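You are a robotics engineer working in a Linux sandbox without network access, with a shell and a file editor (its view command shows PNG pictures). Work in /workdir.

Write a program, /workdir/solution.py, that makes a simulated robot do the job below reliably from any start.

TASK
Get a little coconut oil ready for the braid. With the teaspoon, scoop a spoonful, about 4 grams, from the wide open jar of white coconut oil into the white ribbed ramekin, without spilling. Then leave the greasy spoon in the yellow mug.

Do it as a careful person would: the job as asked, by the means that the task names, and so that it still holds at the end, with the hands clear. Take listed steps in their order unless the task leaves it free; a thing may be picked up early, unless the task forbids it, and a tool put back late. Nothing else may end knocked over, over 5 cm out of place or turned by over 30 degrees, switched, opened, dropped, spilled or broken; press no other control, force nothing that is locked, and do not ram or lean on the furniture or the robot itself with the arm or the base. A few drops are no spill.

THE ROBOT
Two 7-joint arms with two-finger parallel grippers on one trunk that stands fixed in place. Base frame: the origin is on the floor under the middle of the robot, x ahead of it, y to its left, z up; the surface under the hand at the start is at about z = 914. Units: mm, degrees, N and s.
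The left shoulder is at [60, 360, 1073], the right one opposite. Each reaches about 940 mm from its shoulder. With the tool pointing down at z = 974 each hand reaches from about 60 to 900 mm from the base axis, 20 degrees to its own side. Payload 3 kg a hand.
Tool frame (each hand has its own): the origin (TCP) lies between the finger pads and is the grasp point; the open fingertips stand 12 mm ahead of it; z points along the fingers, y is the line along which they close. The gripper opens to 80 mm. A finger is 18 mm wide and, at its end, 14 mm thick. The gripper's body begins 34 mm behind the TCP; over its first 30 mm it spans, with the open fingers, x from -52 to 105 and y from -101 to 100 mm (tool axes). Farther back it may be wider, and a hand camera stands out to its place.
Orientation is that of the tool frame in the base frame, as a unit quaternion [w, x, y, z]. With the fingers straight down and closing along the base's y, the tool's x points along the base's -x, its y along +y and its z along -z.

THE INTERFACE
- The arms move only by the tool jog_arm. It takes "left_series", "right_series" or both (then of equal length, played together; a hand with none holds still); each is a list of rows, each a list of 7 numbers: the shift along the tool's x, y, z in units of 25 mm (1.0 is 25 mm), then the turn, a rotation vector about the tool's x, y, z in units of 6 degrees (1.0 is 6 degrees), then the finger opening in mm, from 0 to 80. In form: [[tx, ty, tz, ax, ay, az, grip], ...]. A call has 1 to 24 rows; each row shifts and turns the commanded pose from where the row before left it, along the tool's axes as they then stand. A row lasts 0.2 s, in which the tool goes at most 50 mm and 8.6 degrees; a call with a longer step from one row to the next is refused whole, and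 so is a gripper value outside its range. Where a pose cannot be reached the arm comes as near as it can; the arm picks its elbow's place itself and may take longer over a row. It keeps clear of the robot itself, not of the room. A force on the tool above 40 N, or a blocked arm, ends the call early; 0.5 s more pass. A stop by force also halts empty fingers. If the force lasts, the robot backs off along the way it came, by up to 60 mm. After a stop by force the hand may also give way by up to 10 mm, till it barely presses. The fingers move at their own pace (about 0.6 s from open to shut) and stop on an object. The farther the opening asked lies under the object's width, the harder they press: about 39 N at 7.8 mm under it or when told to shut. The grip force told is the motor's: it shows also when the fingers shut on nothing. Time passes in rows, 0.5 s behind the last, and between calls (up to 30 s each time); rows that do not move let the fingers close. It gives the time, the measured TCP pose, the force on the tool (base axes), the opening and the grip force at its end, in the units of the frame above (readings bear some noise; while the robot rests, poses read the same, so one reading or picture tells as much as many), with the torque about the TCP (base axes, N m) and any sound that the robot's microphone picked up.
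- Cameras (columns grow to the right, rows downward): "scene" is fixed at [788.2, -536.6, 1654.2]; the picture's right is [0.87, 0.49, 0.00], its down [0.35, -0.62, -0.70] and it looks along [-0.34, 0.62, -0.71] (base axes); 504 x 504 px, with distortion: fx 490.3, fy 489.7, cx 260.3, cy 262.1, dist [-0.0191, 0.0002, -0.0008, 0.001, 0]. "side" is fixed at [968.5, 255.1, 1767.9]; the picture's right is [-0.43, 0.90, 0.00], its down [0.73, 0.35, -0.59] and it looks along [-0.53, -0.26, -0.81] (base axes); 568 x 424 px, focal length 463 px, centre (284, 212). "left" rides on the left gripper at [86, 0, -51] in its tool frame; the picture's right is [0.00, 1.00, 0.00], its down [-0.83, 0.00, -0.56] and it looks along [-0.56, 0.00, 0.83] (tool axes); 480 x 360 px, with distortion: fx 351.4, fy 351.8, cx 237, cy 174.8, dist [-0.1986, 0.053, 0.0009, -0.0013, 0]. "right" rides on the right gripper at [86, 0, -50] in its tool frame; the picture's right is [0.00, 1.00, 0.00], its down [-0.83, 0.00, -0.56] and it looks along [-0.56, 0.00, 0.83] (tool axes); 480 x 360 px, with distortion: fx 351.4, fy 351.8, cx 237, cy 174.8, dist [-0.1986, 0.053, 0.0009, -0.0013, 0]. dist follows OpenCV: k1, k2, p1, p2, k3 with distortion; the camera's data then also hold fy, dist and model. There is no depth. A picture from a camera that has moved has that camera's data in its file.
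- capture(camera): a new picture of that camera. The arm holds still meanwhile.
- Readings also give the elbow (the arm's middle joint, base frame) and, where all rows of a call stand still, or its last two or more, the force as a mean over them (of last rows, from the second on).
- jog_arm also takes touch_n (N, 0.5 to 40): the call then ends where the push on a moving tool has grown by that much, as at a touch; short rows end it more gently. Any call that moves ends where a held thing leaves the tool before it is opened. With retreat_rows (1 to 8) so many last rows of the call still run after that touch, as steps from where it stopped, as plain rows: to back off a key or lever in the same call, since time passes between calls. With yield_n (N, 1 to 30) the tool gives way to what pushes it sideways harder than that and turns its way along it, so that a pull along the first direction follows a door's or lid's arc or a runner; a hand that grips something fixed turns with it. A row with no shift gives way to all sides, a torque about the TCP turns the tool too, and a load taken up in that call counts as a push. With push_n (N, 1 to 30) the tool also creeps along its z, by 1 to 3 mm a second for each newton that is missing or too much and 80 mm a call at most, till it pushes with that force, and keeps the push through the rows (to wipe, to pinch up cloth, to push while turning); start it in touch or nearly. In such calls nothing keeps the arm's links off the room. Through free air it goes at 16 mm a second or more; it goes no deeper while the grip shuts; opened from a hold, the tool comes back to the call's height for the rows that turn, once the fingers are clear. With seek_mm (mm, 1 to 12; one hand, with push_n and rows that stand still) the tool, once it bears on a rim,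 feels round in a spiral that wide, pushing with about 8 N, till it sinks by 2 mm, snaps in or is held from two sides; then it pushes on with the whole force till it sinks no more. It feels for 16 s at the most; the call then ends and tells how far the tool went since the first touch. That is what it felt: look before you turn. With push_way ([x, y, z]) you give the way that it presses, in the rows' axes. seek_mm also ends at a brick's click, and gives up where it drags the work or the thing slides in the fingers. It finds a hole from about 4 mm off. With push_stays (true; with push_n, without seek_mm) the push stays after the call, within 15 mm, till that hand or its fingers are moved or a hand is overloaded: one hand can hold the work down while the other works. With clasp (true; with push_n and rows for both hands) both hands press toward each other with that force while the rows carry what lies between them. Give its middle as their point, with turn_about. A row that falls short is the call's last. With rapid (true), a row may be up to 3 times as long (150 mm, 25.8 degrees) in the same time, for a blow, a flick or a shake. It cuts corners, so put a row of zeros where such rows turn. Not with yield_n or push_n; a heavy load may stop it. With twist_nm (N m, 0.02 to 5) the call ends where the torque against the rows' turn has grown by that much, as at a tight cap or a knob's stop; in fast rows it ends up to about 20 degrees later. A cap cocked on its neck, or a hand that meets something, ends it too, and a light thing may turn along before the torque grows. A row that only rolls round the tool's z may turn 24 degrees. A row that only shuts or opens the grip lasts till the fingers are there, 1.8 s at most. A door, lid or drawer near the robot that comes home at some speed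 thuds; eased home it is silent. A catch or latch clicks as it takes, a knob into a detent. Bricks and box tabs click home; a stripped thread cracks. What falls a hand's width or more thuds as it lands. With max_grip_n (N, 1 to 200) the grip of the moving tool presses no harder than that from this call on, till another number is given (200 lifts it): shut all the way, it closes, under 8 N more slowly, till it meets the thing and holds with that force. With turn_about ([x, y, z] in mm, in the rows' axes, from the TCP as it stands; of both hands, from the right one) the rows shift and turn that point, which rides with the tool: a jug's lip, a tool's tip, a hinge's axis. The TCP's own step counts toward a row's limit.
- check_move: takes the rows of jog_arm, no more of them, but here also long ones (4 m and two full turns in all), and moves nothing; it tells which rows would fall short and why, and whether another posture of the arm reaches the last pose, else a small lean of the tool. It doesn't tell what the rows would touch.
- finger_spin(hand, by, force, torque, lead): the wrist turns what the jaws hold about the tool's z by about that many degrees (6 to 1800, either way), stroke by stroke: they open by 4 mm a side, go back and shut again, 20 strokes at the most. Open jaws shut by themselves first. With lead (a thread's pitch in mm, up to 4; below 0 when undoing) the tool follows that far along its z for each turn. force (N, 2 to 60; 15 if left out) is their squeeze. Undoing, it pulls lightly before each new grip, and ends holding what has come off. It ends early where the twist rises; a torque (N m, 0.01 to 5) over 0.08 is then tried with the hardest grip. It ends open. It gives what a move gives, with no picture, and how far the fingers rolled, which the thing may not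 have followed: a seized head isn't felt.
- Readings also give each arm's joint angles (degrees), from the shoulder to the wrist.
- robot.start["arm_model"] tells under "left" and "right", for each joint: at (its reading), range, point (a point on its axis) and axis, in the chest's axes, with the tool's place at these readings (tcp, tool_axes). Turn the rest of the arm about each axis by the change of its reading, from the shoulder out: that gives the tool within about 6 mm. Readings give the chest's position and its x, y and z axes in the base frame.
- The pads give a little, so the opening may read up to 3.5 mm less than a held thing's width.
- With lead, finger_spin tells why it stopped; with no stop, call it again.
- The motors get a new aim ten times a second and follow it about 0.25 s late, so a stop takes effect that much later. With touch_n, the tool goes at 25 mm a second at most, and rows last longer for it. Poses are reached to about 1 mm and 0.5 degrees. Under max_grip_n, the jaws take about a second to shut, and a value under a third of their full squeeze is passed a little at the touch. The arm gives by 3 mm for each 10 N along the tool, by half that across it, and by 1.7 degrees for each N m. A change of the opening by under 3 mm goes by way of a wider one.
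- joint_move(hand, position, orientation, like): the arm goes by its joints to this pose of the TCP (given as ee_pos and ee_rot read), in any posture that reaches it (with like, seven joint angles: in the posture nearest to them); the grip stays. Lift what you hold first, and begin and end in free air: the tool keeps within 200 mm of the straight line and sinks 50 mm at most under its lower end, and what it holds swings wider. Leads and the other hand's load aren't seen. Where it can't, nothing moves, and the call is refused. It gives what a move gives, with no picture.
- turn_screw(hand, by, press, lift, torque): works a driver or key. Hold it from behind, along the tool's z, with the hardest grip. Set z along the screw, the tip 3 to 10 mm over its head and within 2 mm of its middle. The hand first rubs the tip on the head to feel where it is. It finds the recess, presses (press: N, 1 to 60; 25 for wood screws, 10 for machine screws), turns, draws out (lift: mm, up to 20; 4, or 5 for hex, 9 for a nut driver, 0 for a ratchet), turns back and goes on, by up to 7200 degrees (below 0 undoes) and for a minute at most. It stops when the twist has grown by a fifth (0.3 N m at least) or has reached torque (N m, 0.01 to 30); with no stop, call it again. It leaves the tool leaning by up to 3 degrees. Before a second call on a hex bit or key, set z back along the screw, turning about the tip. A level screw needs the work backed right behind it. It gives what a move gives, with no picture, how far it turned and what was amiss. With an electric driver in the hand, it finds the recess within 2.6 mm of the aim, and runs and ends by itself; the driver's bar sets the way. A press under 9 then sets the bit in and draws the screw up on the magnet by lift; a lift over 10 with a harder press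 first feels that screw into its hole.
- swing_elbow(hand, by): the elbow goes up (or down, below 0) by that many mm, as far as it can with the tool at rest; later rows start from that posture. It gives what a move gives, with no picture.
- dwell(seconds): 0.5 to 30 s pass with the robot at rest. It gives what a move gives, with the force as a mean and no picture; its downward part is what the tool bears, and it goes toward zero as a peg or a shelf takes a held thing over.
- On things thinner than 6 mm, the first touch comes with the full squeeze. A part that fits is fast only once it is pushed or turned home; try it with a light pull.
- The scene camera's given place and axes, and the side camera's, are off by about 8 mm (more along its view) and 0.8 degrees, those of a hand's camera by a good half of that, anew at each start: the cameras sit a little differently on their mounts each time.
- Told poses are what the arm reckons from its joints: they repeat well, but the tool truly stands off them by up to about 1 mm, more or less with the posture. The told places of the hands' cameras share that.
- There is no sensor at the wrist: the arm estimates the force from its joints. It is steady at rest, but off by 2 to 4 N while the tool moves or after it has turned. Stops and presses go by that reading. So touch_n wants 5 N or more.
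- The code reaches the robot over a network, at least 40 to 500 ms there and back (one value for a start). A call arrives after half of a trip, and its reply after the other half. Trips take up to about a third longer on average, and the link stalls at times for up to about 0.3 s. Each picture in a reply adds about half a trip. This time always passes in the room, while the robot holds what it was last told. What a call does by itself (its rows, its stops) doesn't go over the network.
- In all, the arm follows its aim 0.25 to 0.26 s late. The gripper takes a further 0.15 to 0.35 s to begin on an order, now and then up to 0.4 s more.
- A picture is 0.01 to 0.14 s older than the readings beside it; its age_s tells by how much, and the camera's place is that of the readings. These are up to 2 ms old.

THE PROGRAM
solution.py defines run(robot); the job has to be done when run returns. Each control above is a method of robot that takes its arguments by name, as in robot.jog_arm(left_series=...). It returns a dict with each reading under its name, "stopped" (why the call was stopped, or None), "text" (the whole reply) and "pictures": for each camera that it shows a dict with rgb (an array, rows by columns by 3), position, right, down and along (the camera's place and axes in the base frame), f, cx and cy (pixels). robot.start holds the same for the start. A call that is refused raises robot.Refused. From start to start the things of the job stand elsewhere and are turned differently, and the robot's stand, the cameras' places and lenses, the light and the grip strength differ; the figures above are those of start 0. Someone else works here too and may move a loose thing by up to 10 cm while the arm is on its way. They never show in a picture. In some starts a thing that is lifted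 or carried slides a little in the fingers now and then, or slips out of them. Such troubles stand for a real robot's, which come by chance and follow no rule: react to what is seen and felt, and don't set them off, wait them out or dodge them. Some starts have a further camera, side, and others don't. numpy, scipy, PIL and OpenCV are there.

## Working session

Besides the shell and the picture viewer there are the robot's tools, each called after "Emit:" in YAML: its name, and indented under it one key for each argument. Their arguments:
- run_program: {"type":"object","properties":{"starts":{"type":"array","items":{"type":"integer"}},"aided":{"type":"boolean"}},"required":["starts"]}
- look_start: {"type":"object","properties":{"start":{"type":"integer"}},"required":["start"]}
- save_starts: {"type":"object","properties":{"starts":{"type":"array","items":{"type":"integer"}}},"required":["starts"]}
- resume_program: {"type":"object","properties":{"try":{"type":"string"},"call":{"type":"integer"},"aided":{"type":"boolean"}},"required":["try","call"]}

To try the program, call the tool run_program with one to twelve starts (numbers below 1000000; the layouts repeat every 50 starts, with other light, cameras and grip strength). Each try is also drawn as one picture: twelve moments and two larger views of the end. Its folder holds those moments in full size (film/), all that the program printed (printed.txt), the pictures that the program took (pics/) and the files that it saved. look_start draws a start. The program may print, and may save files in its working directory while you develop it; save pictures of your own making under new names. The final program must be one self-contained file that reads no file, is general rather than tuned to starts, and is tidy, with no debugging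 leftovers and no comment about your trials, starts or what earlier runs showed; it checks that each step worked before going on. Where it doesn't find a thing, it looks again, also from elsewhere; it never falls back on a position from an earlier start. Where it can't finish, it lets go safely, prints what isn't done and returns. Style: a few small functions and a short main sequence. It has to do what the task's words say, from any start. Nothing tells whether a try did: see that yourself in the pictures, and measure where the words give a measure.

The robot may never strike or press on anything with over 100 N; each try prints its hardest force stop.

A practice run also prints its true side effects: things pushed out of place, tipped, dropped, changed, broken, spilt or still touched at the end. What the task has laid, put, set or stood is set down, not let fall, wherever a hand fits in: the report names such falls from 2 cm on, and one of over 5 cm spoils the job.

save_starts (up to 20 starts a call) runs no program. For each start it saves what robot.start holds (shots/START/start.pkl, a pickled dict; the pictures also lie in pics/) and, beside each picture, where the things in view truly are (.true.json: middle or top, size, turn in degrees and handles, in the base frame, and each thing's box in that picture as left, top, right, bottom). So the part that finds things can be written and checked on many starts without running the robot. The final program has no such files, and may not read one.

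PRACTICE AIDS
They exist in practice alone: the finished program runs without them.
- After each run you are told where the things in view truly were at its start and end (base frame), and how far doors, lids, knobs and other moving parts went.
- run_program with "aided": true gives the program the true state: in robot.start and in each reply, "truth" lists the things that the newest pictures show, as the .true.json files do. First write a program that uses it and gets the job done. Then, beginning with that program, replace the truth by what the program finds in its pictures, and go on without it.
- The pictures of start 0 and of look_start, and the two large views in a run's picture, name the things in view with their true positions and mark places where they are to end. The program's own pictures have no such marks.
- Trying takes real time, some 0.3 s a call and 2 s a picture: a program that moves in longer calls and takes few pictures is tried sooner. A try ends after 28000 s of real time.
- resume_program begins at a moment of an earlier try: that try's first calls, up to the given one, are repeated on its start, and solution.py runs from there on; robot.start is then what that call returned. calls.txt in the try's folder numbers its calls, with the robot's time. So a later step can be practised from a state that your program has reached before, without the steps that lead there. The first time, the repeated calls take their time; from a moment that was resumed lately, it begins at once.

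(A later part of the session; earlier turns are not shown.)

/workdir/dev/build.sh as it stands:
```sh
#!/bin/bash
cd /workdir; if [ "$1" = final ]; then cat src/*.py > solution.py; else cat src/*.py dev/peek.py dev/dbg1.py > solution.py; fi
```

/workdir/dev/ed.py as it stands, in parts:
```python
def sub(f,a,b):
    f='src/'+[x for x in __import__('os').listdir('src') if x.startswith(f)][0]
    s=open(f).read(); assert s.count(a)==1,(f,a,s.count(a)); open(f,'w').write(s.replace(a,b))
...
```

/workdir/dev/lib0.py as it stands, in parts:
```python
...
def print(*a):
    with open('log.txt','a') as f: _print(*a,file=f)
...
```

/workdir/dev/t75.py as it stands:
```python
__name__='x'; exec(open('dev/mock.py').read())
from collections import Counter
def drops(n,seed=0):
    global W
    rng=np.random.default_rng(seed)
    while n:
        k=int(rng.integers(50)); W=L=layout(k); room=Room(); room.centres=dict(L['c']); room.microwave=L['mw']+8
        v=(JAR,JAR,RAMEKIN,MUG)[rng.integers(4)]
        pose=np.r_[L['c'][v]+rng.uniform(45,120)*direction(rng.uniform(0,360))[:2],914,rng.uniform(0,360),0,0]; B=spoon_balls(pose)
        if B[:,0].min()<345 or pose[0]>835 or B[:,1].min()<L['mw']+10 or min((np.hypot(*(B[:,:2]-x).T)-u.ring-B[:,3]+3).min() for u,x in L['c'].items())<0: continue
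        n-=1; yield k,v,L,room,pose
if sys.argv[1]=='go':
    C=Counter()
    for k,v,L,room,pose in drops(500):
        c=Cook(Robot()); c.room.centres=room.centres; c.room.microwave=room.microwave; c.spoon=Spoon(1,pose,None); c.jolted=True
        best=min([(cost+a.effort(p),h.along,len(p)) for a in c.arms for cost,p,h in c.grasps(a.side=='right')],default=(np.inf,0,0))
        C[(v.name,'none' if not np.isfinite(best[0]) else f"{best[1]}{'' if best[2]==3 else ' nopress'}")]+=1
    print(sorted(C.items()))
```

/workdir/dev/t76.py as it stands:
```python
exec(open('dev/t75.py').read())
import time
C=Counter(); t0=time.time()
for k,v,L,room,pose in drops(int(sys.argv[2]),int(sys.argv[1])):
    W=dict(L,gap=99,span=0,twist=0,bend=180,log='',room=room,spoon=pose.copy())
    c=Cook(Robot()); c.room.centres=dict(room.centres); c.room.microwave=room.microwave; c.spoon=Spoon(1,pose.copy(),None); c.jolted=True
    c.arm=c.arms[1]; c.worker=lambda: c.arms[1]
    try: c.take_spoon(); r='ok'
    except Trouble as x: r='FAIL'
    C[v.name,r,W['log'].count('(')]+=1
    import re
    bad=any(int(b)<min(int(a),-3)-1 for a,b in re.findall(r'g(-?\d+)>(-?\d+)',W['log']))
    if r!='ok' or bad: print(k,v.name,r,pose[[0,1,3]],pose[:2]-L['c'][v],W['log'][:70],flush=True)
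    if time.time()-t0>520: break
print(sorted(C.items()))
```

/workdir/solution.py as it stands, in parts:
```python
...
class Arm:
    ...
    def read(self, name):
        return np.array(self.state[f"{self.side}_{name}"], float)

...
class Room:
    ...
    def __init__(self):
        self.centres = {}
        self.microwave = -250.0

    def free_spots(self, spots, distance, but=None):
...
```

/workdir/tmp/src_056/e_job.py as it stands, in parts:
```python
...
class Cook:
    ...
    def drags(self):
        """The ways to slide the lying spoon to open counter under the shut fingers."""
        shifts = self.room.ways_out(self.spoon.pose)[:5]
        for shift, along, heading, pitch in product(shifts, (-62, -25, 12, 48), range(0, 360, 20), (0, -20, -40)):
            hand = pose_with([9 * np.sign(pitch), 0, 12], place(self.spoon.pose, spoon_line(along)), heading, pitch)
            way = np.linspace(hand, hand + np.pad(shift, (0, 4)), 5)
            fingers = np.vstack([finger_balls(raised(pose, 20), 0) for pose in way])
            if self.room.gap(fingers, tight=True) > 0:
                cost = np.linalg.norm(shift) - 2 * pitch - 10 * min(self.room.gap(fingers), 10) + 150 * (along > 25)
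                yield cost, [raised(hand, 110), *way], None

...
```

View /workdir/tmp/m.png

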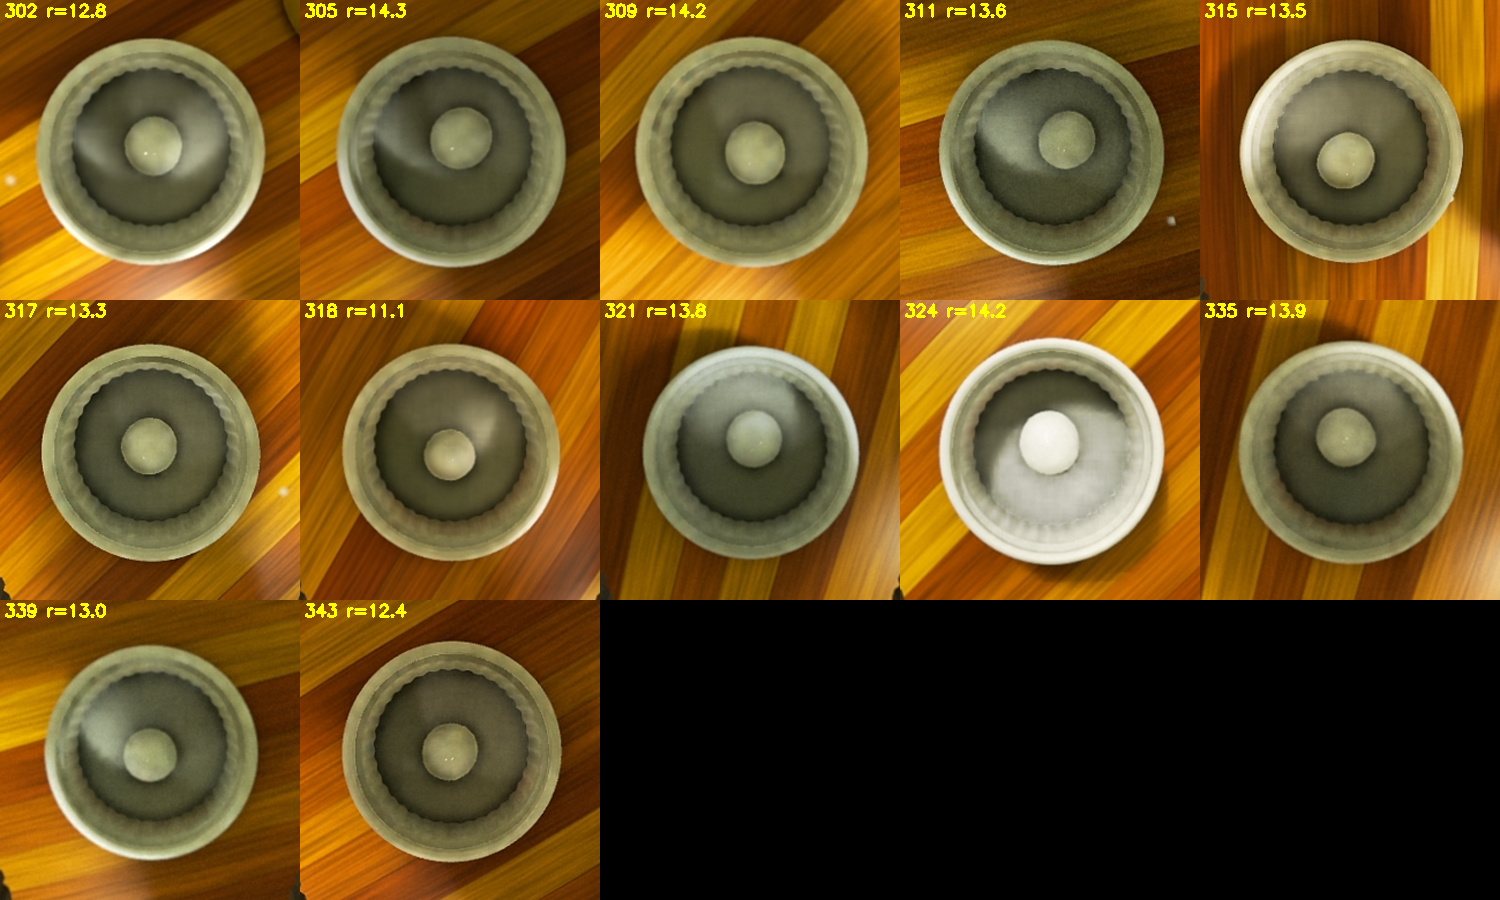

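```bash
cd /workdir && (python dev/t76.py 1 70 > tmp/a.txt 2>&1 & python dev/t76.py 2 70 > tmp/b.txt 2>&1; wait); cat tmp/a.txt tmp/b.txt | cut -c1-330
```

```text
37 mug FAIL [ 688. -277.  100.] [-96. -25.] dR gL 
4 mug FAIL [630.  44.  71.] [-68. -19.] dR gL 
1 jar FAIL [ 507. -123.  103.] [ 81. -15.] dR gL 
16 jar FAIL [ 682. -240.  287.] [112. -33.] dR gL 
1 jar ok [480. -28. 139.] [54. 80.] dR (108 g8>-7 p0) (108 g-7>-7 p0) gR 
39 mug FAIL [ 784. -141.  139.] [47. 52.] dR gL 
6 jar FAIL [ 631. -336.  330.] [  24. -103.] dR gL 
45 jar FAIL [ 549. -222.  353.] [  44. -107.] dR gL 
1 mug FAIL [ 556. -247.  100.] [-71. -93.] dR gL 
39 mug FAIL [ 784. -157.  142.] [47. 36.] dR gL 
31 mug FAIL [ 812. -133.  330.] [31. 53.] dR gL 
8 ramekin FAIL [ 678. -171.  194.] [-24. -65.] dR gL 
39 mug FAIL [ 712. -303.  243.] [ -25. -110.] dR gL 
[(('jar', 'FAIL', 0), 4), (('jar', 'ok', 0), 13), (('jar', 'ok', 1), 19), (('jar', 'ok', 2), 2), (('mug', 'FAIL', 0), 7), (('mug', 'ok', 0), 1), (('mug', 'ok', 1), 5), (('mug', 'ok', 2), 1), (('ramekin', 'FAIL', 0), 1), (('ramekin', 'ok', 0), 8), (('ramekin', 'ok', 1), 7), (('ramekin', 'ok', 2), 2)]
16 jar FAIL [ 635. -260.  279.] [ 65. -53.] dR gL 
24 mug FAIL [ 612. -371.  179.] [ 44. -80.] dR gL 
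27 mug FAIL [ 706. -175.  200.] [-23. -58.] dR gL 
25 jar FAIL [ 444. -282.  197.] [ 47. -94.] dR gL 
25 jar FAIL [ 435. -213.  242.] [ 38. -25.] dR gL 
18 ramekin FAIL [ 749. -243.  266.] [ -29. -113.] dR gL 
18 mug FAIL [ 668. -219.  152.] [-4. 65.] dR gL 
33 mug FAIL [ 812. -352.   97.] [ 83. -54.] dR gL 
34 mug FAIL [ 782. -188.  151.] [-13.  78.] dR gL 
7 jar FAIL [721. -81. 112.] [74. 35.] dR gL 
13 jar ok [ 455. -272.  164.] [ -22. -101.] dR (132 g30>-7 p-40) (132 g-7>-7 p-40) gR lR gR 
1 ramekin FAIL [528. -85. 317.] [ -1. -96.] dR gL 
22 mug FAIL [ 567. -197.  356.] [-59.  59.] dR gL 
16 mug FAIL [ 764. -178.  186.] [22. 69.] dR gL 
12 mug FAIL [ 832. -163.  224.] [ 83. -37.] dR gL 
36 jar FAIL [609. -79. 195.] [ 11. -97.] dR gL 
[(('jar', 'FAIL', 0), 5), (('jar', 'ok', 0), 16), (('jar', 'ok', 1), 13), (('jar', 'ok', 2), 2), (('mug', 'FAIL', 0), 8), (('mug', 'ok', 1), 7), (('mug', 'ok', 2), 1), (('ramekin', 'FAIL', 0), 2), (('ramekin', 'ok', 0), 8), (('ramekin', 'ok', 1), 7), (('ramekin', 'ok', 2), 1)]
```

```bash
cd /workdir && sed -i 's/ways_out(self.spoon.pose)\[:5\]/ways_out(self.spoon.pose)[:30:3]/' src/e_job.py && (python dev/t76.py 1 70 > tmp/a.txt 2>&1 & python dev/t76.py 2 70 > tmp/b.txt 2>&1; wait); cat tmp/a.txt tmp/b.txt | cut -c1-330 | grep -v "FAIL \["
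```

```text
44 jar ok [434. -93.  46.] [-33. -97.] dR (140 g-1>-17 p-40) (133 g12>12 p-40) gR lR gR 
1 jar ok [480. -28. 139.] [54. 80.] dR (108 g8>-7 p0) (101 g-7>-7 p0) gR 
45 jar ok [ 549. -222.  353.] [  44. -107.] dR (159 g22>-17 p-40) (151 g-17>-17 p-40) gR 
[(('jar', 'FAIL', 0), 3), (('jar', 'ok', 0), 13), (('jar', 'ok', 1), 19), (('jar', 'ok', 2), 3), (('mug', 'FAIL', 0), 7), (('mug', 'ok', 0), 1), (('mug', 'ok', 1), 5), (('mug', 'ok', 2), 1), (('ramekin', 'FAIL', 0), 1), (('ramekin', 'ok', 0), 8), (('ramekin', 'ok', 1), 7), (('ramekin', 'ok', 2), 2)]
12 jar ok [730. -39. 164.] [-14. -46.] dR (102 g1>-7 p-40) (102 g-7>-7 p-40) gL lL gR 
25 jar ok [ 435. -213.  242.] [ 38. -25.] dR (136 g-2>-17 p-40) (128 g3>3 p-40) gR 
18 mug ok [ 668. -219.  152.] [-4. 65.] dR (110 g8>-7 p-40) (102 g11>11 p-40) gL lL gR 
48 mug ok [503. -69.  88.] [-48.  52.] dR (149 g2>-6 p-40) (141 g9>9 p-40) gL lL gR 
13 jar ok [ 455. -272.  164.] [ -22. -101.] dR (132 g30>-7 p-40) (132 g-7>-7 p-40) gR lR gR 
6 ramekin ok [ 830. -143.   70.] [92.  6.] dR (118 g30>-7 p-20) (110 g-7>-7 p-20) gL lL gR 
[(('jar', 'FAIL', 0), 4), (('jar', 'ok', 0), 16), (('jar', 'ok', 1), 13), (('jar', 'ok', 2), 3), (('mug', 'FAIL', 0), 6), (('mug', 'ok', 1), 7), (('mug', 'ok', 2), 3), (('ramekin', 'FAIL', 0), 2), (('ramekin', 'ok', 0), 8), (('ramekin', 'ok', 1), 7), (('ramekin', 'ok', 2), 1)]
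```

```bash
cd /workdir && sed -i 's/ways_out(self.spoon.pose)\[:30:3\]/ways_out(self.spoon.pose)[:5]/' src/e_job.py && python - <<'EOF'
exec(open('dev/ed.py').read())
sub('c',"self.microwave = -250.0\n","self.microwave = -250.0  # until its front is seen, the hands keep off the whole right end\n")
EOF
diff -r src tmp/src_056; dev/build.sh final; awk 'length>120' solution.py; python -m pyflakes solution.py 2>&1 | head; grep -n -E "open\(|pickle|truth|log\(|print\(" solution.py; cp solution.py tmp/solution_final_a.py; python - <<'EOF'
import random
random.seed(7); L=[0,1,3,4,7,8,10,12,13,14,16,19,20,22,25,26,27,28,29,31,32,33,34,36,37,40,42,44,46,49]; random.shuffle(L)
S=[50*random.randrange(20,19000)+k for k in L]; print(S[:10],S[10:20],S[20:],sep='\n')
EOF
```

```text
diff -r src/c_arm.py tmp/src_056/c_arm.py
195c195
<         self.microwave = -250.0  # until its front is seen, the hands keep off the whole right end
---
>         self.microwave = -250.0
python3.13: No module named pyflakes
388:        self.blue, self.light = np.log(blue + 25), np.log(green + 10)
987:        print(f"The spoon carries about {load:.1f} g of oil.")
1031:            print(f"Done: {to_do.pop(step)}.")
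1033:        print(f"Not done: {' and '.join(to_do.values())} ({trouble}).")
[946533, 650908, 82226, 363249, 77312, 913046, 219164, 475450, 687722, 237313]
[886894, 193984, 936392, 506425, 918936, 297137, 169831, 936860, 308827, 611140]
[160629, 898419, 103854, 925678, 98653, 338401, 814332, 872170, 701557, 515666]
```

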